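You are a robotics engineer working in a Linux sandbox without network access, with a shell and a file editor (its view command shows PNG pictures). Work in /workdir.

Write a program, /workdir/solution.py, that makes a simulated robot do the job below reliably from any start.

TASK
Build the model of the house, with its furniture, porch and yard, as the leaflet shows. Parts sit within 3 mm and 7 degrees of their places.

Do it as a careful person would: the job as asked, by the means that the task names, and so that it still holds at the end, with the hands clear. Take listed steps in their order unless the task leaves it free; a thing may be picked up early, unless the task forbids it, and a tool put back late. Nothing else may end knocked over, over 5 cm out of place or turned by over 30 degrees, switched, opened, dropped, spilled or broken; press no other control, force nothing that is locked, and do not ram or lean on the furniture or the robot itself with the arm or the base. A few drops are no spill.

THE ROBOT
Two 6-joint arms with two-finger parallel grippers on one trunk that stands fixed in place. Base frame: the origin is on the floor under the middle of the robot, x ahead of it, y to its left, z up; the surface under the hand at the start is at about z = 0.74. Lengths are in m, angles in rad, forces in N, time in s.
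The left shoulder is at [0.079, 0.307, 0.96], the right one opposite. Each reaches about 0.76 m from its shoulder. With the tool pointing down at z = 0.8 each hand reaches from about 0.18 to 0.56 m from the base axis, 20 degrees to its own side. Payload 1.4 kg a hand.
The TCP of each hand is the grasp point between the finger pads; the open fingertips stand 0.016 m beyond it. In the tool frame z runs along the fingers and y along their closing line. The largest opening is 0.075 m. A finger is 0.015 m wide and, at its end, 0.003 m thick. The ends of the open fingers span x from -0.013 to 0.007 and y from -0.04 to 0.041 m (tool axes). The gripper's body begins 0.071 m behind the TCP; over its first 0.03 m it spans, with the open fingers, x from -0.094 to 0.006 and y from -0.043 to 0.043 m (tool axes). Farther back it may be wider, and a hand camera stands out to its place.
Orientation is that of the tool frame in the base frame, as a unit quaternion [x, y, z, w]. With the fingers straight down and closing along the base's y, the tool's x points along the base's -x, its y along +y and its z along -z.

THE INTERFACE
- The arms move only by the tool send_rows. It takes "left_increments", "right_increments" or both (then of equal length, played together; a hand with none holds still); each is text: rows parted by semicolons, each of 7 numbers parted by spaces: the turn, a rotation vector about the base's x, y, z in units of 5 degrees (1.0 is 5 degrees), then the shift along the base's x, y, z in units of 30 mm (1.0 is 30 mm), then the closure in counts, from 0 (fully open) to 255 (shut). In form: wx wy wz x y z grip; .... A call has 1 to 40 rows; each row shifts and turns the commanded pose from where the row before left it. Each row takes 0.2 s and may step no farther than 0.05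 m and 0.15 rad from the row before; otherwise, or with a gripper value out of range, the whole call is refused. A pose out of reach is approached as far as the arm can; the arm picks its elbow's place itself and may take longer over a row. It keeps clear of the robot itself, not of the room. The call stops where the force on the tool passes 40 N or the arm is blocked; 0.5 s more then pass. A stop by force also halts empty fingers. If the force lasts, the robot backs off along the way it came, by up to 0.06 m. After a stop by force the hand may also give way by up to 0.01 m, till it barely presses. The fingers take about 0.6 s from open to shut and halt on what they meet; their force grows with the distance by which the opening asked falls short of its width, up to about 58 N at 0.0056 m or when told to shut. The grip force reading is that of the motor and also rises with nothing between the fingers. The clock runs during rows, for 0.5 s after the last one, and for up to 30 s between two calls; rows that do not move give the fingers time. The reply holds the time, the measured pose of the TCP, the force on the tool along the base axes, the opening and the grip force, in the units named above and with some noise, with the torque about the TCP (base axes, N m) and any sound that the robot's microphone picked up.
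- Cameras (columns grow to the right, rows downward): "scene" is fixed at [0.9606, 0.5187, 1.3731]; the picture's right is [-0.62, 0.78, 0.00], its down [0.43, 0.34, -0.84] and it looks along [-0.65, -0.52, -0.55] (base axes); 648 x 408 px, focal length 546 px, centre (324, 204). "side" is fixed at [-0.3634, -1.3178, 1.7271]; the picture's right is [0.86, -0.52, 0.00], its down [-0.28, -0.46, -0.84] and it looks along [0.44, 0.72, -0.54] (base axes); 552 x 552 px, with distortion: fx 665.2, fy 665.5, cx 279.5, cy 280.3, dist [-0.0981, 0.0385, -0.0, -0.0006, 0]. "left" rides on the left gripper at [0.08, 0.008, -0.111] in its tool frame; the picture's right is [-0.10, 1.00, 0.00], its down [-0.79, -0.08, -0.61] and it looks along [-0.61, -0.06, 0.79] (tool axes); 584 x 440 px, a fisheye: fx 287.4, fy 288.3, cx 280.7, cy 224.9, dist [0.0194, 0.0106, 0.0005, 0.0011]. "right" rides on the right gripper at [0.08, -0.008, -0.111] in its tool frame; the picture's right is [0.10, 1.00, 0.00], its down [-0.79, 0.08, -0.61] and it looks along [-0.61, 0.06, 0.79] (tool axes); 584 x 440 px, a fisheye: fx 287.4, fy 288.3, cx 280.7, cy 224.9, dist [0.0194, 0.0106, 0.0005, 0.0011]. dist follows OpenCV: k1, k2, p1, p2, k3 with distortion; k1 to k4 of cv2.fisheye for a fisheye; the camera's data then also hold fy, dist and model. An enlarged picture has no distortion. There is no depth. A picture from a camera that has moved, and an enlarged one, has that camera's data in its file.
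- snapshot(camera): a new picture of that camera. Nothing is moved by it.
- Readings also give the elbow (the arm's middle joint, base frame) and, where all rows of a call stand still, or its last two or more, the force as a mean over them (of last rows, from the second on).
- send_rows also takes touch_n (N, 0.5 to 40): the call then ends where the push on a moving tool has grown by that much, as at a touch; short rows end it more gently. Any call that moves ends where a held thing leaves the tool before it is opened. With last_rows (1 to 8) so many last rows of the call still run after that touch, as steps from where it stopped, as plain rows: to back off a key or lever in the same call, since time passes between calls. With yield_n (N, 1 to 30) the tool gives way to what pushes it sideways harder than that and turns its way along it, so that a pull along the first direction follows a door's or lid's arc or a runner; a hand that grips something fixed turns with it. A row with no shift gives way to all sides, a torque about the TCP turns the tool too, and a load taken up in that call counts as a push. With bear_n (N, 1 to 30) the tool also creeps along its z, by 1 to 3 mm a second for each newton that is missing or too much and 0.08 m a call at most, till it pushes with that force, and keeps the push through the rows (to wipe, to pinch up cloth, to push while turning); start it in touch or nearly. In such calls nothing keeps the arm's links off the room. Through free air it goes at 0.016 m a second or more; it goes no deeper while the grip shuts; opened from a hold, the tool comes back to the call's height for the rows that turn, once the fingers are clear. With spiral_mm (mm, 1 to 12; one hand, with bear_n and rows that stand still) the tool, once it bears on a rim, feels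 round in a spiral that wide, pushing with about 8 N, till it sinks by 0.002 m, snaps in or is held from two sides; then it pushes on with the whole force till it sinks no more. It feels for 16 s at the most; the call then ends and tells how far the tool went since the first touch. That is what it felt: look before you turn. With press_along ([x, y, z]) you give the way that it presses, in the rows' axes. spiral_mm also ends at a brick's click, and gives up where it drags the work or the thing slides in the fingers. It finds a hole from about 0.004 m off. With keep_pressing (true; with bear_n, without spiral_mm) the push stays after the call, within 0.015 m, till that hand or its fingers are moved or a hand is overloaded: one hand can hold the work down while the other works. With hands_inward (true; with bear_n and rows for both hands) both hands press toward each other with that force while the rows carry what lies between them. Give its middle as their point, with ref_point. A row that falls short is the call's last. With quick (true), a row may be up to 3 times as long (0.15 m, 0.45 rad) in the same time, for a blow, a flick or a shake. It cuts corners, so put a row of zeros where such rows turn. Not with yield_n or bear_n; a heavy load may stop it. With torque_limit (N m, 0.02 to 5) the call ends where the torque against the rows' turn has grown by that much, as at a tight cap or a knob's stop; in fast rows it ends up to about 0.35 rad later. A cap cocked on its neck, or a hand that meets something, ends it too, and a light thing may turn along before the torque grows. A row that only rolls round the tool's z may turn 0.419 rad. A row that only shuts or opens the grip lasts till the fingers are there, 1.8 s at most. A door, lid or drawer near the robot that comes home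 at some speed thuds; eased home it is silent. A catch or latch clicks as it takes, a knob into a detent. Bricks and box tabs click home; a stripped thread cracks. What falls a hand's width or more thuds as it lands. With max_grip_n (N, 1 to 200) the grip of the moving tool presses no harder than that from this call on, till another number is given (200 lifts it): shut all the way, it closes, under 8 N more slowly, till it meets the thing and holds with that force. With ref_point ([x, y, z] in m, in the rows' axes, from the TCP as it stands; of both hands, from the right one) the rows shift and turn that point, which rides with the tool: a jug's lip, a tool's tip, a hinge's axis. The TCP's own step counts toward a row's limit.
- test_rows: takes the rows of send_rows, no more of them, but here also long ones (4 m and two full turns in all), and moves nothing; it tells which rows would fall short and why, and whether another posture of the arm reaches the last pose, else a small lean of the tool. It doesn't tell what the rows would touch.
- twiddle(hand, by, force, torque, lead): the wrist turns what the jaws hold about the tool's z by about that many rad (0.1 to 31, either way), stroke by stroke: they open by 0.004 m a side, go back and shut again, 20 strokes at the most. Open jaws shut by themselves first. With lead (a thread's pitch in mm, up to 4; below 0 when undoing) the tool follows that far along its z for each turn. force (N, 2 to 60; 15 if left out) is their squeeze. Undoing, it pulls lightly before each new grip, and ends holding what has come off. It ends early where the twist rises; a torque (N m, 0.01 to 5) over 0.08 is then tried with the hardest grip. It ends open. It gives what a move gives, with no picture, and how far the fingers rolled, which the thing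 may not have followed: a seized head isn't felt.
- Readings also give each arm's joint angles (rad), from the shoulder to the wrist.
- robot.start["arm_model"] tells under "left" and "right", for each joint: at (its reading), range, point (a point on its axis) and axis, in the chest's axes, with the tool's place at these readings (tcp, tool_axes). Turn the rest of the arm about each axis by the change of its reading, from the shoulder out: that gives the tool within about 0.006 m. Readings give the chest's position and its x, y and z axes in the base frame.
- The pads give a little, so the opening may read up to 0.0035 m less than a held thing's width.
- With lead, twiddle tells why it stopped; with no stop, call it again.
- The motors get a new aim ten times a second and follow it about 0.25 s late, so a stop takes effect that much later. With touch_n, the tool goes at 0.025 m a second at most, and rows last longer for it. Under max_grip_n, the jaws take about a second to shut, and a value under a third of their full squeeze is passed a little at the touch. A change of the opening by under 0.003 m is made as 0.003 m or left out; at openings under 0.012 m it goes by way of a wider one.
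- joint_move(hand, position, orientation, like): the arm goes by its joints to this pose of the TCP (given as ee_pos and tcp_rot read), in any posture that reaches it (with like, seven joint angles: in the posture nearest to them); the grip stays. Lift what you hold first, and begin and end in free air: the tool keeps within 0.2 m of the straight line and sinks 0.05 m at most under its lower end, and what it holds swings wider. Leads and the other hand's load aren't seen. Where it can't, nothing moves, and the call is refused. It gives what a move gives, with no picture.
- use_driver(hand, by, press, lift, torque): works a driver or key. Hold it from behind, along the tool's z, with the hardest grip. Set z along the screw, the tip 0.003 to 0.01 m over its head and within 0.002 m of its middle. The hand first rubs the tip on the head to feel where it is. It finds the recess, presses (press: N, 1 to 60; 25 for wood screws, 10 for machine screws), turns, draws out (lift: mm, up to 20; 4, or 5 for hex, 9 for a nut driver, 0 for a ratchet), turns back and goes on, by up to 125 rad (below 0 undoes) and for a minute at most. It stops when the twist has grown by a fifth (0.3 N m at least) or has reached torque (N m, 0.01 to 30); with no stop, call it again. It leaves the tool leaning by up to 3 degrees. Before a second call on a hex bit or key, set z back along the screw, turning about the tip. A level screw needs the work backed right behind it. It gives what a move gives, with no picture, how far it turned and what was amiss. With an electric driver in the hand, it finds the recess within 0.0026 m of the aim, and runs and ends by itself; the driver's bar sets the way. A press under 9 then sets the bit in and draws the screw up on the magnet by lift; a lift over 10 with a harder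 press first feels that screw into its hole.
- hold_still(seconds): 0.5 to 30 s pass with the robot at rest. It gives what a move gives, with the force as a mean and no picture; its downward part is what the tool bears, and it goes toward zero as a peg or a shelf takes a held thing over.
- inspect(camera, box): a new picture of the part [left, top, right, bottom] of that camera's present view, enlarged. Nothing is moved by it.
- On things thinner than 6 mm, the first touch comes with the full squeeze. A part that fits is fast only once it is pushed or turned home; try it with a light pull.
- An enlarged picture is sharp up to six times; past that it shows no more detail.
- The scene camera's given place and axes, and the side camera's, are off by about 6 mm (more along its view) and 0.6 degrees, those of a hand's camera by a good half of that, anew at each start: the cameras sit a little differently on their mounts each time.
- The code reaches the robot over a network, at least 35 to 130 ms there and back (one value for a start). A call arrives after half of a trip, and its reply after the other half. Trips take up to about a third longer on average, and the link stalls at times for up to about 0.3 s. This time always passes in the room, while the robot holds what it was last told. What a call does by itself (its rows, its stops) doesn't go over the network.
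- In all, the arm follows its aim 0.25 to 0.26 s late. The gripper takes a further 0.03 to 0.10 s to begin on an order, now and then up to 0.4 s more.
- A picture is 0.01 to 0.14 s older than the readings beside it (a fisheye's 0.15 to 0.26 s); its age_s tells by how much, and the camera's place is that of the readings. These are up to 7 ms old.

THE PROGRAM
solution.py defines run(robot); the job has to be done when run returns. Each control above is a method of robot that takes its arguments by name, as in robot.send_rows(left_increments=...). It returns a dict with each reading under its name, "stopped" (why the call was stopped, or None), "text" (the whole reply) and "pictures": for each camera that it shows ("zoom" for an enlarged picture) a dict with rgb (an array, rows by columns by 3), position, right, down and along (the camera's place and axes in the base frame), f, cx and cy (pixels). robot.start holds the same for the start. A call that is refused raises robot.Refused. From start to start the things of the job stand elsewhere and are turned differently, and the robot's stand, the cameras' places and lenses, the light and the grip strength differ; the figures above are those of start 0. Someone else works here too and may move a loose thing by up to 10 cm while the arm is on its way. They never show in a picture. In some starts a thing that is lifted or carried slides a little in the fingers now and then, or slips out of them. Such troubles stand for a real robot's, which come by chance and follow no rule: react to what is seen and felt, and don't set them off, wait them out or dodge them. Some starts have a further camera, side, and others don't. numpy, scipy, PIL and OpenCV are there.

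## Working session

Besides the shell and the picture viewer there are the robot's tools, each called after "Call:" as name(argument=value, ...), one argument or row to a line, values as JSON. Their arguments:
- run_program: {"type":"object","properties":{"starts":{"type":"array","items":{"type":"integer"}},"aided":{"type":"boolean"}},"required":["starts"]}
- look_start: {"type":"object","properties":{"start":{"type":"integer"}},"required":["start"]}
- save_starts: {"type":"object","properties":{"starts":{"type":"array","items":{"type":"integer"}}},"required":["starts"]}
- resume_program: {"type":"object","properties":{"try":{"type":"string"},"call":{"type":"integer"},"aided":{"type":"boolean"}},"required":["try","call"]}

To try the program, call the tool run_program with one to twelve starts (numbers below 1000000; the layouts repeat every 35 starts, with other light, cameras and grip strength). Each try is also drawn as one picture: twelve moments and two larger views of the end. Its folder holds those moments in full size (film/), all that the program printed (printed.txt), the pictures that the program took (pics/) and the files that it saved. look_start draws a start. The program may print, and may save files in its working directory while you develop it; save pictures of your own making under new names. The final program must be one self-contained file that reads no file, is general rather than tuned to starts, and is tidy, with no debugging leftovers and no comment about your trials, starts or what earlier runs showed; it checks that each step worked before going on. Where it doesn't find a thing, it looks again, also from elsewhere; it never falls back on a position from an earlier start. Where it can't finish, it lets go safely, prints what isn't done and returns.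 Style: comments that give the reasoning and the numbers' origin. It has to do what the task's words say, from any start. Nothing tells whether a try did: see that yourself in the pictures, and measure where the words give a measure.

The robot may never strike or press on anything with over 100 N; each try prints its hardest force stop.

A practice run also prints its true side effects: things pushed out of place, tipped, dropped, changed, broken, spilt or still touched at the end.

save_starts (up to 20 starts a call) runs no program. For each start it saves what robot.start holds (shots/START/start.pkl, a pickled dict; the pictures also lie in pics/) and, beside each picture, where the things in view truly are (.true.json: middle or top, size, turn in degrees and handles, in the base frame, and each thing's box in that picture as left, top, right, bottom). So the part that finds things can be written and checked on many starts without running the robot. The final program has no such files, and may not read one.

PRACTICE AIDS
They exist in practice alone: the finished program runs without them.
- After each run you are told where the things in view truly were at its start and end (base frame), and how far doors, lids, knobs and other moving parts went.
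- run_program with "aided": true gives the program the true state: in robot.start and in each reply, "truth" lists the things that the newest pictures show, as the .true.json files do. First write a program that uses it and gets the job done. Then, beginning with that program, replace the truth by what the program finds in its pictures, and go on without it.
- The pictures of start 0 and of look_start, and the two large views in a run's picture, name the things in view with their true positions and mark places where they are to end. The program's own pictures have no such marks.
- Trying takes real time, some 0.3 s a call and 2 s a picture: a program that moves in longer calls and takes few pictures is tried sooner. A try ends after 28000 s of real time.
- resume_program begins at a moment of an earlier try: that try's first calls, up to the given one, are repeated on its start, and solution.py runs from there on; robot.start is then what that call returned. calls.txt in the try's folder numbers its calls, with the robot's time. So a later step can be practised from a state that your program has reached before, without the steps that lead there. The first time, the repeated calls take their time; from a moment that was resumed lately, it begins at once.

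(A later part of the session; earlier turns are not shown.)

View /workdir/runs/033_start81/film.png

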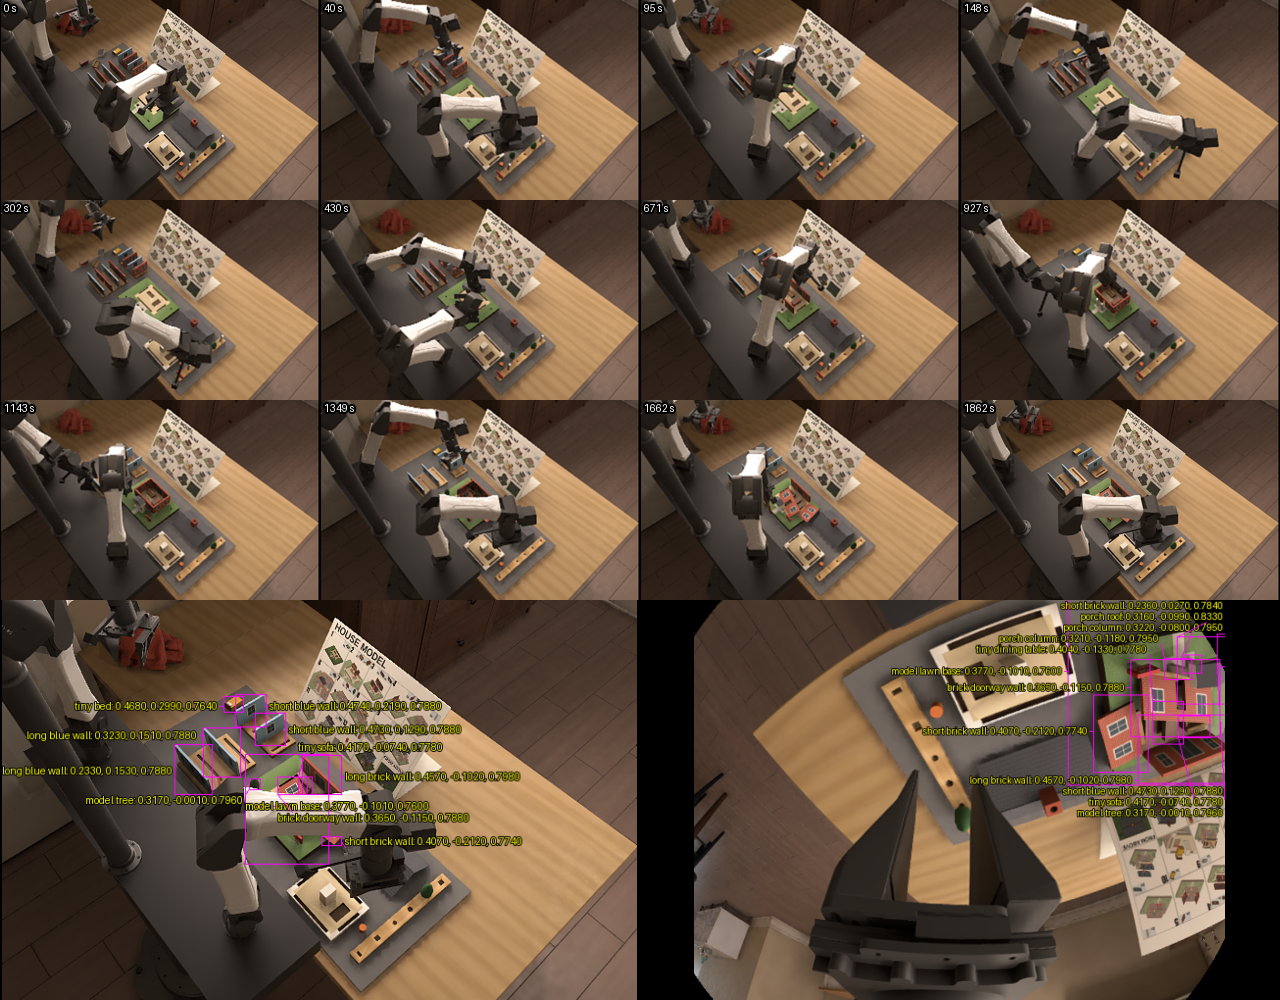

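```bash
cd /workdir/dev; wc -l *.py; ./lg 033_start81 535 660 | cut -c1-220 | head -150
```

```text
    14 a1.py
     7 a2.py
    13 a3.py
    13 a4.py
    12 a5.py
    19 a6.py
     5 a7.py
    23 a8.py
    11 a9.py
   321 a_geom.py
     9 b1.py
    11 b2.py
    19 b3.py
    15 b4.py
     9 b5.py
    23 b6.py
    13 b7.py
    11 b8.py
   188 b_parts.py
    42 bm.py
    25 bm2.py
    23 c1.py
    15 c2.py
    10 c3.py
    20 c4.py
    34 c5.py
    10 c6.py
     6 c7.py
     8 c8.py
   358 c_arm.py
     6 d1.py
     4 d2.py
    22 d3.py
   266 d_fit.py
   219 e_find.py
     4 ed.py
    12 ends.py
   296 f_plan.py
   475 g_eyes.py
   482 h_build.py
    10 j1.py
    24 j2.py
    16 j3.py
    16 j4.py
    14 j5.py
    14 mv.py
     3 n.py
    61 ntools.py
   113 p1.py
   149 p2.py
    19 p3.py
    27 p4.py
    99 p5.py
    67 p6.py
    60 p7.py
    31 sf.py
     4 t1.py
     8 t2.py
     9 u1.py
    38 u2.py
    17 u3.py
    39 u4.py
    15 u5.py
    23 u6.py
     4 u7.py
    17 u8.py
    14 u9.py
     4 v1.py
    18 v2.py
    22 v3.py
    11 v4.py
     9 v5.py
    13 v6.py
    24 v7.py
    15 v8.py
    19 v9.py
    19 w1.py
     5 w2.py
    15 w3.py
    17 w4.py
    24 w5.py
     9 w6.py
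     9 w7.py
    12 w8.py
     9 x1.py
    10 x2.py
    26 y1.py
    15 y2.py
    19 y3.py
    11 y4.py
    22 y5.py
    31 z_exp.py
   184 z_log.py
    17 z_mov.py
    20 z_run.py
  4593 total
   glide c536 20 [0.7 -0.5 0 0.5 3.1 -0.7] lead [3 -6 1 1 -6 -3] F [0 2 0]
  m99 c538 p[197, 198] ok 0.7s lawn_base 0.62/348 tree 0.72/152 | cam[0 -0.2 0 0.3 0.7 0 ] cam[0.1 0 0 0.2 -0.3 0.1] tree[-0.2 -0.2 0.9 0.2 0.1 0.2]
     rel [-0.2 -0.2 0.9 0.7 -0.5 0.2]
  result [-0.2 -0.2 0.9 0.7 -0.5 0.2] misfit 0.7 0.3
STEP c538 t968 mem 413
 TAKE c538 right tree (436.2 -472.7 761.1 yaw 88.0 lean 0.1) width 25.5 lean 0 [0 0 28]
   travel right 3 4.9s [0.1 -0.2 -0.1 2.1 -0.3 -0.9]
  m100 c542 p[199] ok 0.7s tree 0.69/52 | cam[0.2 0.2 -0.1 -0.7 0 -0.3] tree[0.1 0.4 -0.1 -1.8 1.2 0.9]
   glide c543 36 [0 -0.2 0 1.5 -1.6 1.2] lead [-1 2 9 -1 0 -3] F [0 0 0]
   fix c544 4 [0.1 0.1 -0.3 0.4 -0.7 0.3] lead [1 -4 17 -7 1 -2] F [1 -1 0]
   shut 24.9 30.2 [0 0.1 0 -1 0.4 -2.2]
   glide c546 20 [-0.1 0 -0.1 -0.2 -0.3 -0.5] lead [-1 -13 -1 11 0 -4] F [0 -1 -1]
STEP c546 t979 mem 413
 PUT c546 right tree seat (438.4 -190.2 771.2 yaw -92.1 lean 0.1) lean 0
   travel right 3 5.2s [-0.1 0 -0.3 -1 -0.3 -1.7]
   travel left 1 3.1s [0.1 0 0 0.5 -1.4 -0.9]
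   locate 0.37 -> 0.48 [0 0 0 0 0 0]
   fixed 0.47 [0.3 0.2 0.5 4.6 -12.5 6.7]
   locate 0.31 -> 0.46 [0 0 0 0 0 0]
   locate 0.18 -> 0.55 [0 0 0.1 -2.3 1 2.1]
  m101 c553 p[200, 201] ok 4.8s lawn_base 0.52/252 short_bri 0.26/259 tree 0.72/134 | cam[-0.1 0 0.2 -0.3 0.9 -1.6] cam[0.1 0.2 0 -1.2 0.1 0.3] tree[0.2 -0.7 -0.4 -0.9 -0.3 -1.1] DOUBT short_bri:0.26
     rel [0 -1.1 0.9 -0.8 -1.9 91.5]
TROUBLE c553 step 12 things are not as they were round the place of the tree
STEP c553 t997 mem 413
 confirm short_bri (406.8 -153.5 771.3 yaw -2.6 lean 0.2)
   travel left 1 6.8s [0.5 -0.1 0.2 -1.2 -0.3 0.6]
   locate 0.43 -> 0.50 [0 0 0 0 0 0]
  m102 c555 p[203] ok 3.8s lawn_base 0.58/201 doorway_w 0.27/292 porch_roo 0.36/99 | cam[0 0.2 0.1 -0.1 0.9 -0.7] DOUBT doorway_w:0.27
   travel left 2 6.1s [-0.6 0.4 0 0.4 0.5 -0.9]
   locate 0.47 -> 0.54 [0 0 0 0 0 0]
  m103 c558 p[204] ok 1.6s lawn_base 0.53/278 sofa 0.37/134 porch_roo 0.38/114 | cam[0 0 0 -0.4 0.5 0.7]
   travel left 4 9.3s [1.2 2.6 0.3 -8.4 5.7 -2.5]
   locate 0.46 -> 0.52 [0 0 0 0 0 0]
  m104 c563 p[205] ok 4.4s lawn_base 0.55/95 short_bri 0.37/287 porch_roo 0.40/100 | cam[0 0 0 -0.2 1 0.4]
  near short brick wall 0.22 (408.8 -171.9 775.6 yaw 4.9 lean 23.8) [-21.7 10.3 9.3 1.2 -17 4.3] 0.5s
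   refit short_bri 0.25 [-0.6 0.4 -0.1 -0.2 -0.5 0.4] misfit 0.8 0.6
  NOT THERE seated
STEP c563 t1034 mem 413
 confirm doorway_w (358.2 -79.9 771.2 yaw 87.4 lean 0.2)
   travel left 3 11.5s [-0.6 0 -0.2 -0.4 -1.1 0.3]
  m105 c567 p[206] ok 0.3s lawn_base 0.63/173 porch_roo 0.37/66 | cam[0.2 0 0 -0.1 0.3 -0.5]
   travel left 2 4.5s [0.7 -0.2 0.1 -1.1 1.1 2.4]
   locate 0.55 -> 0.61 [0 0 0 0 0 0]
  m106 c570 p[207] ok 4.3s lawn_base 0.63/415 sofa 0.39/62 | cam[0 0.1 0 -0.2 -0.1 0.1]
   travel left 2 4.8s [-0.1 -0.2 0.2 -0.1 0 -0.8]
  m107 c573 p[208] ok 3.4s lawn_base 0.65/147 | cam[0 0 0.1 -0.4 0.4 0 ]
  near doorway wall 0.22 (350.6 -87.9 772.4 yaw 81.0 lean 9.2) [3.9 8.5 -6.1 -7.6 -7.9 1.2] 0.5s
   refit doorway_w 0.36 [0.3 -0.3 -0.2 0.1 0.6 1.2] misfit 1.5 0.5
  there seated
STEP c573 t1067 mem 413
   travel left 1 4.1s [-0.2 0.5 0.1 -0.5 2.3 2 ]
  m108 c578 p[209] ok 2.7s lawn_base 0.57/342 doorway_w 0.37/69 | cam[0 0 0 0.4 0.2 0.2]
   travel left 1 2.9s [0 -0.1 -0.1 0.1 -0.3 -3 ]
  m109 c580 p[210] ok 1.1s lawn_base 0.66/188 doorway_w 0.35/101 | cam[0.1 0 -0.1 -0.7 -0.1 -0.3] DOUBT tree:0.31
   travel left 1 3.1s [0.3 -0.2 0.3 -0.3 1 3.4]
  m110 c582 p[211] ok 3.3s lawn_base 0.58/209 doorway_w 0.35/111 | cam[0 0 -0.1 -0.2 -0.7 -0.1]
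   travel left 1 2.3s [0.2 0.2 -0.4 -1.9 -0.6 -1 ]
  m111 c584 p[212] ok 3.2s lawn_base 0.66/171 doorway_w 0.39/106 | cam[-0.1 -0.2 0 0.2 0.1 0.7]
 find_missing 2 short_bri
  find short brick wall 1 700 0.28 (418.2 -17.4 782.4 yaw 176.7 lean 10.1) 1.1s
 confirm short_bri (418.2 -17.4 782.4 yaw 176.7 lean 10.1)
   travel left 1 3.3s [0.1 -0.1 0.2 1.1 -0.6 -0.7]
  m112 c586 p[213] ok 2.9s lawn_base 0.57/311 doorway_w 0.37/173 short_bri 0.38/172 | cam[0 0 0 0 0 0.1]
   travel left 1 3.6s [-0.6 0.2 0.1 1 2.2 0.9]
   locate 0.36 -> 0.57 [0 0 0 0 0 0]
  m113 c588 p[214] ok 6.2s lawn_base 0.63/282 doorway_w 0.26/61 | cam[0.1 0 0.1 0.6 0.7 -0.3]
  find short brick wall 1 256 0.28 (413.6 -35.4 779.8 yaw -1.8 lean 12.0) 1.2s
  find short brick wall 1 256 0.26 (419.6 -17.6 819.3 yaw 4.6 lean 92.2) 2.4s
  find short brick wall 1 256 0.23 (405.2 -53.7 835.4 yaw -112.6 lean 173.6) 1.5s
  find short brick wall 1 256 0.18 (426.6 -61.0 780.6 yaw -94.3 lean 84.8) 2.4s
  near short brick wall 0.33 (413.4 -11.4 773.5 yaw 177.4 lean 12.4) [5.1 6.1 1 -4.8 6 -8.9] 8.6s
  there
  find short brick wall 1 2492 0.38 (413.7 -14.2 773.7 yaw -2.4 lean 9.5) 6.6s
 confirm short_bri (413.7 -14.2 773.7 yaw -2.4 lean 9.5)
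   travel left 2 7.2s [0.1 -0.1 -0.1 0 -0.3 0.4]
  m114 c591 p[215] ok 1.7s lawn_base 0.58/285 doorway_w 0.35/164 short_bri 0.38/175 | cam[0 -0.1 0 0 -0.5 0.5]
   travel left 2 4.3s [-0.6 -0.2 0.4 0.2 -0.9 -1 ]
   locate 0.42 -> 0.57 [0 0 0 0 0 0]
  m115 c594 p[216] ok 1.8s lawn_base 0.63/270 doorway_w 0.28/80 | cam[0.1 0 0.1 0.5 0.5 -0.3]
  find short brick wall 1 256 0.35 (412.9 -12.5 775.7 yaw -2.6 lean 10.9) 1.0s
  find short brick wall 1 256 0.27 (436.3 -25.9 823.3 yaw -56.8 lean 95.7) 0.8s
  find short brick wall 1 256 0.27 (413.7 -27.6 827.9 yaw -4.5 lean 170.5) 0.4s
  find short brick wall 1 256 0.16 (430.3 -63.7 779.4 yaw -106.7 lean 85.7) 0.6s
  near short brick wall 0.35 (412.9 -12.5 775.7 yaw -2.6 lean 10.9) [1.4 0.3 -0.1 -0.8 1.7 2 ] 3.1s
  there
  find short brick wall 3 700 0.38 (407.7 -166.2 774.0 yaw 6.8 lean 89.3) 3.9s
 confirm short_bri (407.7 -166.2 774.0 yaw 6.8 lean 89.3)
   travel left 1 4.6s [0.4 -0.1 0.1 1.5 1.6 1.5]
  m116 c596 p[217] ok 5.2s lawn_base 0.53/360 doorway_w 0.25/314 | cam[0.1 0 0 0 0 -0.4]
   travel left 1 3.8s [-0.6 0.2 -0.2 0.7 -1.1 -2.4]
   locate 0.47 -> 0.56 [0 0 0 0 0 0]
  m117 c598 p[218] ok 2.9s lawn_base 0.49/197 doorway_w 0.25/81 | cam[0.1 0 0.1 0.1 0.2 0 ]
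  find short brick wall 1 256 0.23 (412.6 -161.0 776.6 yaw 10.5 lean 4.8) 0.5s
  find short brick wall 1 256 0.25 (420.3 -160.6 819.0 yaw -29.3 lean 94.7) 0.7s
  find short brick wall 1 256 0.19 (399.9 -167.9 829.4 yaw -10.2 lean 172.5) 0.6s
  find short brick wall 1 256 0.40 (406.9 -166.8 773.9 yaw 7.9 lean 89.6) 0.7s
  near short brick wall 0.41 (407.0 -166.8 773.9 yaw 7.9 lean 89.6) [0.5 -0.8 1.1 -0.8 -0.5 -0.1] 3.0s
  there
 still missing hunches short_bri 0.33 short_bri 0.35
STEP c598 t1185 mem 413
 confirm tree (320.5 22.1 771.4 yaw 155.8 lean 0.2)
   travel left 1 6.0s [1.3 -0.2 -0.3 -0.9 1.1 0.6]
   locate 0.42 -> 0.51 [0 0 0 0 0 0]
  m118 c600 p[219] ok 1.3s lawn_base 0.59/132 doorway_w 0.34/186 | cam[0 0 -0.1 -0.1 -0.9 -0.4]
   travel left 2 5.6s [-0.7 0.5 -0.5 0.5 1 0 ]
   locate 0.48 -> 0.56 [0 0 0 0 0 0]
  m119 c603 p[220] ok 2.5s lawn_base 0.64/297 doorway_w 0.35/152 | cam[0 0.1 0 -0.3 0 0 ]
   travel left 1 3.9s [-0.4 -0.9 -0.4 -0.7 -1.2 0.4]
   locate 0.49 -> 0.58 [0 0 0 0 0 0]
  m120 c605 p[221] ok 1.9s lawn_base 0.73/151 doorway_w 0.27/258 | cam[0.2 0.1 -0.1 -0.1 0.6 0.1]
  near tree 0.57 (321.4 21.7 771.8 yaw 161.0 lean 8.3) [3.5 7.6 5.2 0.6 -0.2 0.4] 0.4s
   refit tree 0.70 [3.1 7.6 -0.7 0.7 -0.2 0.4] misfit 4.2 8.3
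   refit tree 0.70 [0.1 0 0.2 0 0 0 ] misfit 4.1 8.4
  there seated
STEP c605 t1210 mem 413
 PUT c605 right tree SPOT (434.7 -471.6 760.5 yaw 87.8 lean 0.1) lean 1
   travel right 1 4.3s [0.7 0.1 0.2 0.7 0 -1.2]
   travel left 2 4.3s [-0.1 0.1 0 0.2 0.8 1.1]
   fixed 0.73 [0.4 -0.2 0.1 -0.4 -7.4 -8.8]
   locate 0.56 -> 0.62 [0 0 0 0 0 0]
   fixed 0.73 [-0.1 -0.1 0 -1.4 2.2 -1.1]
  m121 c611 p[222, 223, 224] ok 4.3s tree 0.69/172 | cam[0.1 0.2 0 -0.1 0.8 -1.7] cam[0 -0.2 -0.1 -1 -1 -0.3] cam[-0.7 0.3 -0.3 1.3 15.5 11.3] tree[0.2 1 0.4 -0.1 -0.3 0.9]
     rel [0.7 0.2 -0.9 -0.5 1.1 20.2]
   glide c612 8 [0.2 0.2 -0.2 0.1 0.9 -1.6] lead [0 -3 15 -10 -1 -5] F [0 0 0]
   fixed 0.73 [0.6 -0.4 0.2 -4 -12.6 -13.2]
   fixed 0.73 [-0.1 -0.1 0 -1.3 1.8 -1.4]
  m122 c615 p[225, 226, 227] ok 1.1s tree 0.67/176 | cam[0 0 0 -0.1 0.3 -0.4] cam[0 0 0 0.5 0 0.3] cam[-0.7 0.4 -0.2 4.1 16.1 13 ] tree[0 -0.1 0.4 0 -0.1 0 ]
     rel [0.5 -0.3 -0.2 1.6 0.8 10 ]
   fix c616 2 [0.2 0.3 0.2 -1.3 1.4 -1.2] lead [0 -14 10 -11 5 -3] F [2 -1 1]
   fix c617 2 [-0.1 -0.3 0.1 1.5 -0.4 0.3] lead [0 -13 6 -5 6 1] F [0 0 0]
   fix c618 1 [-0.1 -0.1 0 0.1 -0.4 0.7] lead [-2 -8 5 3 4 2] F [7 -3 -1]
   glide c619 10 [-0.1 -0.1 0.1 1.1 -0.7 2.1] lead [-1 1 14 -9 0 4] F [1 0 1]
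   fixed 0.74 [0.6 -0.4 0.2 -4.9 -13.9 -12.2]
   fixed 0.74 [0 -0.1 0 -1.2 0.3 -0.9]
  m123 c622 p[228, 229, 230] ok 3.3s tree 0.67/154 | cam[0 0.1 0 0 0.3 -0.5] cam[0 0 0 0 0 0.2] cam[-0.5 0.4 -0.2 3.5 11.4 11.9] tree[0.2 0.2 -0.4 0 -0.2 0 ]
     rel [-0.1 0.3 0.9 -0.4 -0.8 4 ]
   fix c623 4 [-0.1 -0.1 0.3 0.1 -0.4 0.2] lead [1 3 8 -6 -1 8] F [-1 1 1]
   glide c625 45 [0.1 0 -0.1 0 -0.1 -0.7] lead [-1 -13 7 3 1 2] F [0 -1 -1]
  m124 c627 p[231, 232] ok 0.8s tree 0.72/181 | cam[0.1 0.1 0 0 0.8 -1.7] cam[0 0 0 0.1 -0.5 -0.2] tree[-0.2 0 -2.7 -0.3 0.3 0.1]
     rel [0 0.2 -2.3 -0.4 -0.3 0 ]
  result [0 0.2 -2.3 -0.4 -0.3 0 ] misfit 0.4 0.2
STEP c627 t1244 mem 413
 TAKE c627 right short_bri (414.4 -11.0 771.2 yaw -2.6 lean 0.2) width 6.0 lean 10 [0 0 46]
   travel right 5 7.8s [-0.4 0.2 -0.2 -2.4 -0.8 -2.9]
  m125 c633 p[233] ok 3.9s lawn_base 0.62/175 doorway_w 0.34/179 porch_roo 0.39/66 short_bri 0.54/34 | cam[0.1 0 0 0.1 0.6 0 ] short_bri[0.1 0 -0.9 1.3 1.7 -0.1]
   fix c634 3 [-0.1 0.1 0.2 -1.6 0.9 -1 ] lead [-4 5 -6 2 -9 3] F [-5 -2 0]
   glide c635 37 [-0.3 0.7 0.2 -3.4 -2.4 20.2] lead [-2 33 35 -74 -4 3] F [-2 0 7]
   PRESSING c637
   fix c637 23 [0 0.3 0.1 -3.6 -3.2 22.7] lead [1 6 10 -11 1 5] F [-1 0 2]
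   shut 0.0 0.0 [-0.1 -0.1 0.1 0.1 -0.5 1.1]
```

```bash
cd /workdir/dev; cat h_build.py
```

```text
# ----------------------------------------------------------------------------------------------
# Handling: taking a part and putting it down, each watched and checked.
# ----------------------------------------------------------------------------------------------

GRIP = 35           # N
HOVER = 4 * MM      # a part is lined up this far above each gate
PECK = 5.5 * MM     # and then lowered this far past it; on the rim, these soft joints make about 4 N of that
CHAMFER = 1 * MM    # a part that is farther than this past a gate isn't on its rim
ALIGNED = 1.1 * MM  # the holes leave 1.25 mm a side
CENTRED = 0.7 * MM  # about one small move in three ends this near its aim
TRIES = 3           # after so many troubles with a held part, it is set down and taken afresh


def in_hand(part):
    """How a part may sit in the fingers: the pads fix it but for a slide and a turn between them."""
    return spread((0.4, 6, 0.4), (2.5, 0.35, 3), part.local[:3, 3] - Z * Kind.PINCH)


class Placing:
    """An arm, the part that it holds, and the seat and way round that this is to go into."""

    def __init__(self, arm, seat, turn):
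        self.arm, self.part, self.seat, self.turn = arm, arm.load, seat, turn
        self.watchers, self.shift = [arm], np.eye(4)

    def tool(self, height):
        """The tool's pose that has the part this high over its seat."""
        return self.seat.above(height) @ self.shift @ self.turn @ inv(self.part.local)

    def errors(self):
        return self.part.corners - apply(self.seat.T @ self.shift @ self.turn, self.part.shape.corners)

    @property
    def height(self):
        return self.errors()[:, 2].max()

    @property
    def aside(self):
        return np.sqrt(np.mean(length(self.errors()[:, :2]) ** 2))


class Handler(Scene):
    def roomiest(self, arm, tools, openings, obstacles):
        """The first of these openings that leaves the fingers 3 mm of room at the tool poses, or else the last."""
        q = arm.joints(np.array(tools))
        openings = np.minimum(openings, WIDEST)
        return next((opening for opening in openings if arm.clearance(q, opening, obstacles).min() > 3 * MM), openings[-1])

    def retreat(self, arm):
        """Draw the open fingers off what they are round, the way that gets them clearest."""
        start, obstacles = arm.hand.T, self.obstacles() + arm.other.bodies()
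        along = start[:3, 2]
        shifts = np.array([unit(-along + aside) * distance for distance in (0.045, 0.03, 0.02)
                           for aside in (0, 0.6 * Z, *np.outer((0.5, -0.5, 1.5, -1.5), start[:3, 0]))])
        q = arm.joints(shifted(start, shifts[:, None] * np.linspace(0.2, 1, 5)[:, None]))
        room = arm.clearance(q.reshape(-1, 6), arm.opening, obstacles).reshape(len(q), -1)
        worth = 3 * room.min(1) + room[:, -1].clip(None, 0.015) + 0.005 * (unit(shifts) @ -along) + slack(q).min(1).clip(None, 0)
        arm.glide(shifted(start, shifts[worth.argmax()]))

    def release(self, arm):
        """Open as wide as there is room, so that the fingers leave without brushing the part."""
        obstacles = [thing for thing in self.obstacles(arm.load) if thing not in (TOP, self.tray, self.base)]
        obstacles += arm.other.bodies() if arm.other.load else []
        arm.load = None
        arm.open(self.roomiest(arm, [arm.hand.T], arm.opening + MM + LEAVE_GAP * np.array([3, 2, 1.5, 1]), obstacles))
        self.retreat(arm)

    def grasp(self, arm, part, grasp, width):
        """Shut the fingers on a part, wherever it stands, or in the other hand."""
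        giver, planned = arm.other if arm.other.load is part else None, part.T
        part.shunned.append(grasp)  # unless it works
        arm.set_opening(width + TAKE_GAP)
        self.travel(arm, arm.joints(backed(planned @ grasp)))
        # It may have been moved while the arm was on its way. One view tells its height and lean
        # poorly, so those are held to what is known.
        doubt = in_hand(part) if giver else spread((0.5, 0.5, 2), (2, 2, 0.4), planned[:3, 3] - part.middle)
        views = self.pictures(self.arms if giver else [arm], part.corners, 0.05)
        if part.misses or sum(len(view.edges_of(part, self.things)[0]) for view in views) < 25:  # the fingers hide it
            views += self.overlook(part.corners)
        if not self.measure(views, part, doubt, reach=4 * MM) or not giver and self.face_about(views, part):
            part.misses += 1
            self.doubts |= {} if giver else {part: 1}
            raise Trouble(f'the {part.kind.name} does not show before the {arm.name} hand')
        if not giver and any(thing.near(part, 0.05) for thing in self.doubtful):
            raise Trouble(f'things are not as they were round the {part.kind.name}')
        goal = part.T @ grasp
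        if np.isinf(rate(arm, goal[None, None], width + TAKE_GAP, self.obstacles(part), -0.04)):
            raise NoWay(f'the {part.kind.name} needs another grasp')
        arm.settle(backed(goal), 3 * MM, 1)
        arm.glide(backed(goal, 2 * MM))
        arm.settle(goal, 1.1 * MM)
        arm.shut(GRIP)
        # The pads give, so the opening reads a little short.
        if not -3.5 * MM < arm.opening - width < 2 * MM:
            self.doubts |= {} if giver else {part: 1}
            arm.open(max(width + TAKE_GAP, arm.opening + LEAVE_GAP))
            self.retreat(arm)
            raise Trouble(f'the fingers missed the {part.kind.name}')
        part.shunned.pop()
        arm.load, part.squared, part.misses, part.failures = part, inv(grasp), 0, 0
        part.attach(arm.hand)
        part.square()

    def take(self, arm, part, grasp, width):
        """Pick a part up, or take it from the other hand."""
        self.grasp(arm, part, grasp, width)
        if arm.other.load is part:
            self.release(arm.other)
        else:
            arm.glide(shifted(arm.hand.T, Z * (part.kind.depth + 12 * MM)))

    def attend(self, placing, heights):
        """Bring the other hand's camera to bear on the seat, out of the way of the arm at these heights."""
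        arm, seat = placing.arm, placing.seat
        swept = [body for h in heights for body in arm.bodies(arm.joints(placing.tool(h)), arm.opening + LEAVE_GAP)]
        if self.face([arm.other], seat.middle, [arm.camera.T], seat, swept):
            placing.watchers.append(arm.other)

    def watch(self, placing):
        """Measure the held part against its seat."""
        part, seat = placing.part, placing.seat
        points = np.vstack([part.corners, seat.corners[seat.shape.corners[:, 2] <= 0]])
        views = self.pictures(placing.watchers, points)
        if seat.gates[0] or len(views) < 2 or part.failures:  # one camera alone tells little of how far off things are
            views += self.overlook(points)
        part.square()
        shown = self.measure(views, part, in_hand(part), [seat.parent])
        if self.face_about(views, part):
            part.squared = part.squared @ at(yaw=180)
            raise Trouble(f'the {part.kind.name} is held the other way round')
        if not shown and (part.failures < 2 * TRIES or seat.gates[0]):  # on level ground it can be set down unseen
            raise Trouble(f'the {part.kind.name} does not show in the {placing.arm.name} hand')
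        if not self.doubts.keys().isdisjoint(seat.lineage()):
            raise Trouble(f'the place of the {part.kind.name} has moved')

    def way_in(self, seat, part, gate):
        """The shift that gives a part room at a gate made by other parts, which stand as their play lets them."""
        neighbours = [thing for thing in self.things if thing.parent is seat.parent and thing is not part]
        if seat.kind is PORCH and gate:
            tops = [apply(inv(seat.T) @ thing.T, Z * COLUMN.shape.high[2]) for thing in neighbours if thing.kind is COLUMN]
            return pose(p=np.mean(tops, 0) * (1, 1, 0))
        shifts = lattice(np.linspace(-1.2, 1.2, 13), np.linspace(-1.2, 1.2, 13), 0)
        room = gaps(apply(seat.above(gate - 5 * MM) @ shifts, part.shape.skin(4 * MM)), 0, neighbours, 1.5 * MM).min(1)
        return shifts[(room - 0.1 * length(shifts[:, :3, 3])).argmax()]

    def thread(self, placing, gate):
        """Get the part through a gate. Each move ends about a millimetre off, so it may take some tries."""
        arm, inside = placing.arm, gate - PECK / 2
        for _ in range(8):
            self.watch(placing)
            if placing.height < inside:
                return
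            far = arm.miss(placing.tool(gate + HOVER)) > 4 * ALIGNED
            if placing.height > gate - CHAMFER:
                arm.settle(placing.tool(gate + HOVER), ALIGNED, 5)
                if far:
                    continue
            lag = arm.lag
            arm.glide(placing.tool(gate - PECK))
            if inside < placing.height < gate - CHAMFER:  # it is in, and friction has held the arm back
                arm.glide(placing.tool(gate - PECK))
            if placing.height > inside:
                arm.glide(placing.tool(gate + HOVER), lag=lag)
        raise Trouble(f'the {placing.part.kind.name} did not go in')

    def set_down(self, placing):
        """Centre the part just over its seat, let go, and see how it sits."""
        arm, part, seat = placing.arm, placing.part, placing.seat
        if seat in self.seats:
            # Half of the play of what it is on is made up for.
            placing.shift = pose(p=apply(inv(seat.T), seat.ideal[:3, 3]) * (0.5, 0.5, 0)) @ BIAS.get(seat.kind, np.eye(4))
        for tries in range(9):
            if placing.height < seat.kind.drop and (placing.aside < CENTRED or tries > 5 or seat not in self.seats):
                break
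            if not arm.glide(placing.tool(0.5 * MM - 0.2 * MM * tries), 0.8 if tries else 1):
                break
        if placing.height > seat.kind.drop + MM:
            raise Trouble(f'the {seat.kind.name} does not go down')
        self.place(part, seat.landing(part))
        self.release(arm)
        shown = self.measure(self.pictures(placing.watchers, part.corners), part, part.play, [seat.parent])
        self.place(part, part.T)
        if not shown or not seat.holds(part):
            self.doubts[part] = 1

    def put(self, arm, seat, turn):
        """Bring the held part to a seat and into it, watched by both hands' cameras."""
        placing, part, kind = Placing(arm, seat, turn), arm.load, seat.kind
        # The house may be moved while the arm is on its way, so the part comes in above all of it if it can.
        near = seat.gates[0] + OVERHEAD
        skyline = max(thing.corners[:, 2].max() for thing in self.things if seat.lineage()[-1] in thing.lineage())
        tops = np.linspace(max(near, skyline - seat.T[2, 3] + kind.depth + 10 * MM), near, 5)
        costs = rate(arm, np.array([[placing.tool(top)] for top in tops]), arm.opening, self.obstacles(part), SPARES[0])
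        top = tops[np.r_[np.isfinite(costs[:-1]), True].argmax()]
        self.travel(arm, arm.joints(placing.tool(top)))
        self.attend(placing, (top, near, 0))
        self.watch(placing)
        if any(thing.near(seat, 0.05) for thing in self.doubtful):
            raise Trouble(f'things are not as they were round the place of the {kind.name}')
        if np.isinf(put_costs(arm, seat, (turn @ inv(part.local))[None], np.array([arm.opening + MM]),
                              self.obstacles(part), -0.04, kind.drop)[0, 0]):
            raise NoWay(f'the {kind.name} sits askew in the fingers')
        arm.settle(placing.tool(top), 3 * MM, 1)
        try:
            for number, gate in enumerate(seat.gates):
                placing.shift = self.way_in(seat, part, gate)
                # Between close neighbours the way down is made in short steps, each put right.
                for height in np.linspace(placing.height, gate + HOVER, 4 if number else 2)[1:]:
                    arm.glide(placing.tool(height))
                    arm.settle(placing.tool(height), 1.5 * ALIGNED, 1)
                    if placing.height > height + 6 * MM:
                        raise Trouble(f'the {kind.name} is caught on its way down')
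                if gate:
                    self.thread(placing, gate)
                else:
                    self.watch(placing)
            self.set_down(placing)
        except Trouble as trouble:
            if arm.load and not isinstance(trouble, Stopped):
                arm.glide(shifted(arm.hand.T, Z * max(near - placing.height, 5 * MM)))
            raise

    def reseat(self, seat, part):
        """Move a part within the play of its seat, without lifting it. Says whether a hand could get at it."""
        grasps, widths, costs = part.kind.grasps
        costs = np.array([take_costs(arm, part.kind, part.T, grasps, widths, self.obstacles(part)) + costs[:, None] for arm in self.arms])
        if np.isinf(costs.min()):
            return False
        a, i, k = np.unravel_index(costs.argmin(), costs.shape)
        arm, turn = self.arms[a], seat.way_round(part)
        self.grasp(arm, part, part.kind.turns[k] @ grasps[i], widths[i])
        placing = Placing(arm, seat, turn)
        try:
            self.attend(placing, (0,))
            self.watch(placing)
            self.set_down(placing)
        finally:
            if arm.load:
                self.place(part, part.T)
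                self.release(arm)
        return True

    def put_right(self, seat, part):
        """Look closely at a part that seems to sit badly, and move it if it does."""
        if self.confirm(part) and seat.holds(part) and not seat.true(part):
            part.reseats += 1
            part.buried = not self.reseat(seat, part) and not seat.tolerates(part)


# ----------------------------------------------------------------------------------------------
# Building: one move at a time, each chosen from how things stand now.
# ----------------------------------------------------------------------------------------------

PATIENCE = 16  # troubles in a row, without a step gained, before the job is given up
SETBACKS = Trouble, ValueError  # the latter is numpy's answer to a fit or a plan that has degenerated
# The house is looked over before and after the walls are covered, and at the end: after so many steps.
INSPECTIONS = {number + after for number, (kind, _, _) in enumerate(STEPS) if kind in (FLOOR, ROOF) for after in (0, 1)} | {len(STEPS)}


class Builder(Handler):
    inspected = None  # how many steps were done when the house was last looked over

    @property
    def held(self):
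        return next((arm.load for arm in self.arms if arm.load), None)

    @property
    def done(self):
        """The parts of the steps that are done, from the first on."""
        return list(itertools.takewhile(lambda part: part and not part.buried, map(self.sitter, self.seats)))

    def spots(self, part, fall=None):
        """Places to set a part down: free holders that fit it, and level room that no seat needs.

        It stands there firmly, or, given a fall (mm), is held any way up and that high above.
        """
        kind, others = part.kind, self.obstacles(part)
        spots = [Seat(kind, T, self.tray) for kinds, T in SLOTS if kind in kinds]
        spots = [spot for spot in spots if gaps(spot.corners + Z * kind.depth, 0, [o for o in others if o is not self.tray]).min() > 3 * MM]
        tops = [(self.base, 130, 100, 0), (self.tray, 175, 450, 0)]
        tops += [(floor, 66, 46, 11) for floor in self.done if floor.kind is FLOOR and floor is not part]
        rests = np.array(kind.rests[:kind.stands] if fall is None else kind.rests)
        for top, x, y, z in tops if len(rests) else ():
            local = at(RANDOM.uniform(-x, x, 2000), RANDOM.uniform(-y, y, 2000), z, RANDOM.uniform(0, 360, 2000)) @ RANDOM.choice(rests, 2000)
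            local = local[(np.abs(apply(local, kind.shape.corners)[..., :2]) < (x * MM, y * MM)).all((1, 2))][:600]
            skin = apply(top.T @ local, kind.shape.skin(8 * MM))
            holes = [seat for seat in self.seats if seat.parent is top and seat.local[2, 3] < (z + 1) * MM]
            free = ((gaps(skin + Z * 3 * MM, 0, [top]).min(1) > 2.5 * MM) & (gaps(skin, 0, holes).min(1) > 0)
                    & (gaps(skin, 0, [o for o in others if o not in (top, TOP, self.tray)]).min(1) > 6 * MM))
            spots += [Seat(kind, at(z=fall or 0) @ T, top, (0,)) for T in local[free][:60]]
        # Both hands reach best straight ahead of the robot.
        return sorted(spots, key=lambda spot: length(spot.middle[:2] - (0.36, 0)) + 0.15 * RANDOM.random())

    def above(self, body, lowest, highest):
        """The parts, other than those of finished steps, that a body would meet between these lifts."""
        def depth(one, other):
            return -gaps(apply(one.T, one.shape.skin(4 * MM)), 0, [other]).min()

        swept, but = [Body(body.shape, shifted(body.T, Z * lift)) for lift in np.linspace(lowest, highest, 5)], (body, self.held, *self.done)
        return [part for part in self.parts[1:] if part in self.things and part not in but
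                and any(max(depth(part, other), depth(other, part)) > 2.2 * MM for other in swept)]

    def uppermost(self, part):
        """The part itself if it can be lifted, or else the one that has to come off it first."""
        def foot(body):
            return body.corners[:, 2].min()

        riders = [rider for rider in self.above(part, 6 * MM, 20 * MM) + self.riders(part) if foot(rider) > foot(part)]
        return self.uppermost(max(riders, key=foot)) if riders else part

    def plan(self, part, seat, *ignored):
        """The next move toward a seat; with less room to spare if there is no other way."""
        for spare in SPARES:
            with contextlib.suppress(NoWay):
                return next_move(self.arms, part, seat, lambda: self.spots(part), self.obstacles(part, *ignored), spare)
        return None

    def in_the_way(self, part, seat, others):
        """The hand as it would take a part if these others were gone, and those of them that it would meet."""
        move = self.plan(part, seat, *others)
        if not move:
            return [], []
        _, arm, grasp, width = move
        q = arm.joints(np.array([part.T @ grasp, backed(part.T @ grasp)]))
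        return arm.bodies(q[0], width + TAKE_GAP)[3:4], [other for other in others if arm.clearance(q, width + TAKE_GAP, [other]).min() < 2 * MM]

    def plan_aside(self, part, shunned=(), fall=None):
        """The next move that gets a part away from these places, best to where later steps won't hem it in."""
        later = [seat for seat in self.seats[len(self.done):] if seat.parent in self.things]
        spots = [spot for spot in self.spots(part, fall) if gaps(spot.corners, 0, shunned, 0.05).min() > 0.03]
        spots.sort(key=lambda spot: gaps(spot.corners, 0, later, 0.05).min() < 0.045)
        for spot, spare in itertools.product(spots[:25] + spots[25::5], SPARES[::2]):
            with contextlib.suppress(NoWay):
                return next_move(self.arms, part, spot, None, self.obstacles(part), spare)
        return None

    def plan_lay(self, part):
        """For a held part that can't be stood anywhere: lay it down, and let go as low as the fingers get."""
        return next(filter(None, (self.plan_aside(part, fall=fall) for fall in (0, 6, 12, 18))), None)

    def perform(self, part, action, arm, *rest):
        if action == 'take':
            self.take(arm, part, *rest)
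        elif action == 'put':
            self.put(arm, *rest)
        else:
            self.travel(arm, rest[0])
            self.take(rest[1], part, *rest[2:])

    def advance(self, seat):
        """One move toward filling a seat: with its part, or with what is in the way of that."""
        loose = [part for part in self.parts[1:] if part in self.things and part not in self.done]
        fitting = [part for part in loose if part.kind is seat.kind]
        fitting.sort(key=lambda part: (not part.buried, part is not self.held, any(self.sitter(other) is part for other in self.seats),
                                       length(part.middle - seat.middle)))
        blockers = [part for part in self.above(seat, 0, seat.gates[0] + OVERHEAD) if part is not fitting[0]]
        if fitting[0].buried and not blockers and not self.held:
            fitting[0].buried = False
            return None
        held, weary = self.held, self.held and self.held.failures >= TRIES
        move = weary and self.plan_aside(held)
        if move:
            self.perform(held, *move)
            held.shunned.append(inv(held.squared))
            self.doubts |= dict.fromkeys((held, seat.parent), 1)
            return None
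        for part in [] if blockers or fitting[0].buried else fitting:
            if self.held is part or not self.held and self.uppermost(part) is part:
                move = self.plan(part, seat)
                if move:
                    return self.perform(part, *move)
        wanted, others = [seat, fitting[0]], [part for part in loose if part not in fitting]
        neighbours = [part for part in others if any(part.near(place, place.shape.radius + 0.03) for place in wanted)]
        neighbours.sort(key=lambda part: min(length(part.middle - place.middle) for place in wanted))
        if not (held or blockers or fitting[0].buried):
            hand, blockers = self.in_the_way(fitting[0], seat, others)
            wanted += hand
        for part in [held] if held else map(self.uppermost, blockers + neighbours):
            move = self.plan_aside(part, [place for place in wanted if place is not part]) or weary and self.plan_lay(part)
            if move:
                return self.perform(part, *move)
        if not self.held:
            self.doubts[fitting[0]] = 1
            fitting[0].lost = fitting[0].score < SURE and not fitting[0].seated  # it may be a mere likeness
        raise NoWay(f'no grasp brings the {seat.kind.name} to its place')

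    def recover(self, arm):
        """After a stop: see whether the load is still there, and doubt all that the hand may have hit."""
        part, arm.load = arm.load, None
        arm.send([arm.aim], rest=3)
        if part and arm.opening > Arm.EMPTY:
            arm.load = part
        elif part:
            part.attach(None)
            part.lost = True
        tips = arm.hand.T[:3, 3]
        for thing in self.parts:
            if thing in self.things and thing is not self.held and gaps(tips[None], 0, [thing], 0.1)[0] < 0.04:
                self.doubts[thing] = 1

    def step(self):
        """Clear up a doubt, look for what is missing, or make a move. Says whether there is more to do."""
        done = self.done
        seat = self.seats[len(done)] if len(done) < len(self.seats) else None
        doubtful = [part for part in self.doubtful if part is not self.held]
        # A part that a later step needs may yet turn up; only the present step's can't be done without.
        needed = self.base.lost or seat and all(part not in self.things or part in done for part in self.parts if part.kind is seat.kind)
        untrue = [(place, part) for place, part in zip(self.seats, done) if part.reseats < 3 and not place.true(part)]
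        if doubtful:
            self.confirm(max(doubtful, key=lambda part: part.shape.radius))
        elif needed or any(part.searches < 2 for part in self.missing):
            self.seek()
            if self.missing:
                raise Trouble('not found: ' + ', '.join(part.kind.name for part in self.missing))
        elif untrue and not self.held:
            self.put_right(*untrue[0])
        elif self.inspected != len(done) and not self.held and len(done) in INSPECTIONS:
            self.inspected = len(done)
            self.inspect()
        elif seat:
            self.advance(seat)
        else:
            return False
        return True

    def build(self):
        troubles, best, stopped = 0, 0, None
        for _ in range(30 * len(self.seats)):
            try:
                if stopped:
                    self.recover(stopped)
                    stopped = None
                if not self.step():
                    return
            except SETBACKS as trouble:
                print(f'Step {len(self.done) + 1}: {trouble}.')
                troubles, stopped = troubles + 1, getattr(trouble, 'arm', None)
                if self.held:
                    self.held.failures += 1
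            if len(self.done) > best:
                troubles, best = 0, len(self.done)
                for arm in self.arms:
                    arm.wary = 0
            if troubles > PATIENCE:
                return

    def finish(self):
        """Set down what is still held, and take the hands away."""
        for _ in range(3):
            with contextlib.suppress(*SETBACKS):
                move = self.held and (self.plan_aside(self.held) or self.plan_lay(self.held))
                if move:
                    self.perform(self.held, *move)
        for arm in self.arms:
            with contextlib.suppress(*SETBACKS):
                if arm.load:
                    # With no place for it, it is lowered till it is just clear of what is under it.
                    drops = np.arange(0, 0.3, 0.004)
                    q = arm.joints(shifted(arm.hand.T, -drops[:, None] * Z))
                    free = (slack(q) > 0) & (arm.clearance(q, arm.opening, self.obstacles(arm.load), arm.cargo) > 0)
                    arm.follow(q[:max(1, free.argmin())], 0.016)
                    self.release(arm)
                self.park(arm)


def run(robot):
    builder = Builder(robot)
    for _ in range(4):
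        try:
            builder.survey()
        except SETBACKS as trouble:
            print(f'Looking round: {trouble}.')
            builder.finish()
            builder.forget()
        else:
            builder.build()
            break
    builder.finish()
    undone = [seat.kind.name for seat in builder.seats if not builder.sitter(seat)]
    print('Not in place: ' + ', '.join(undone) + '.' if undone else 'The house is built.')
```

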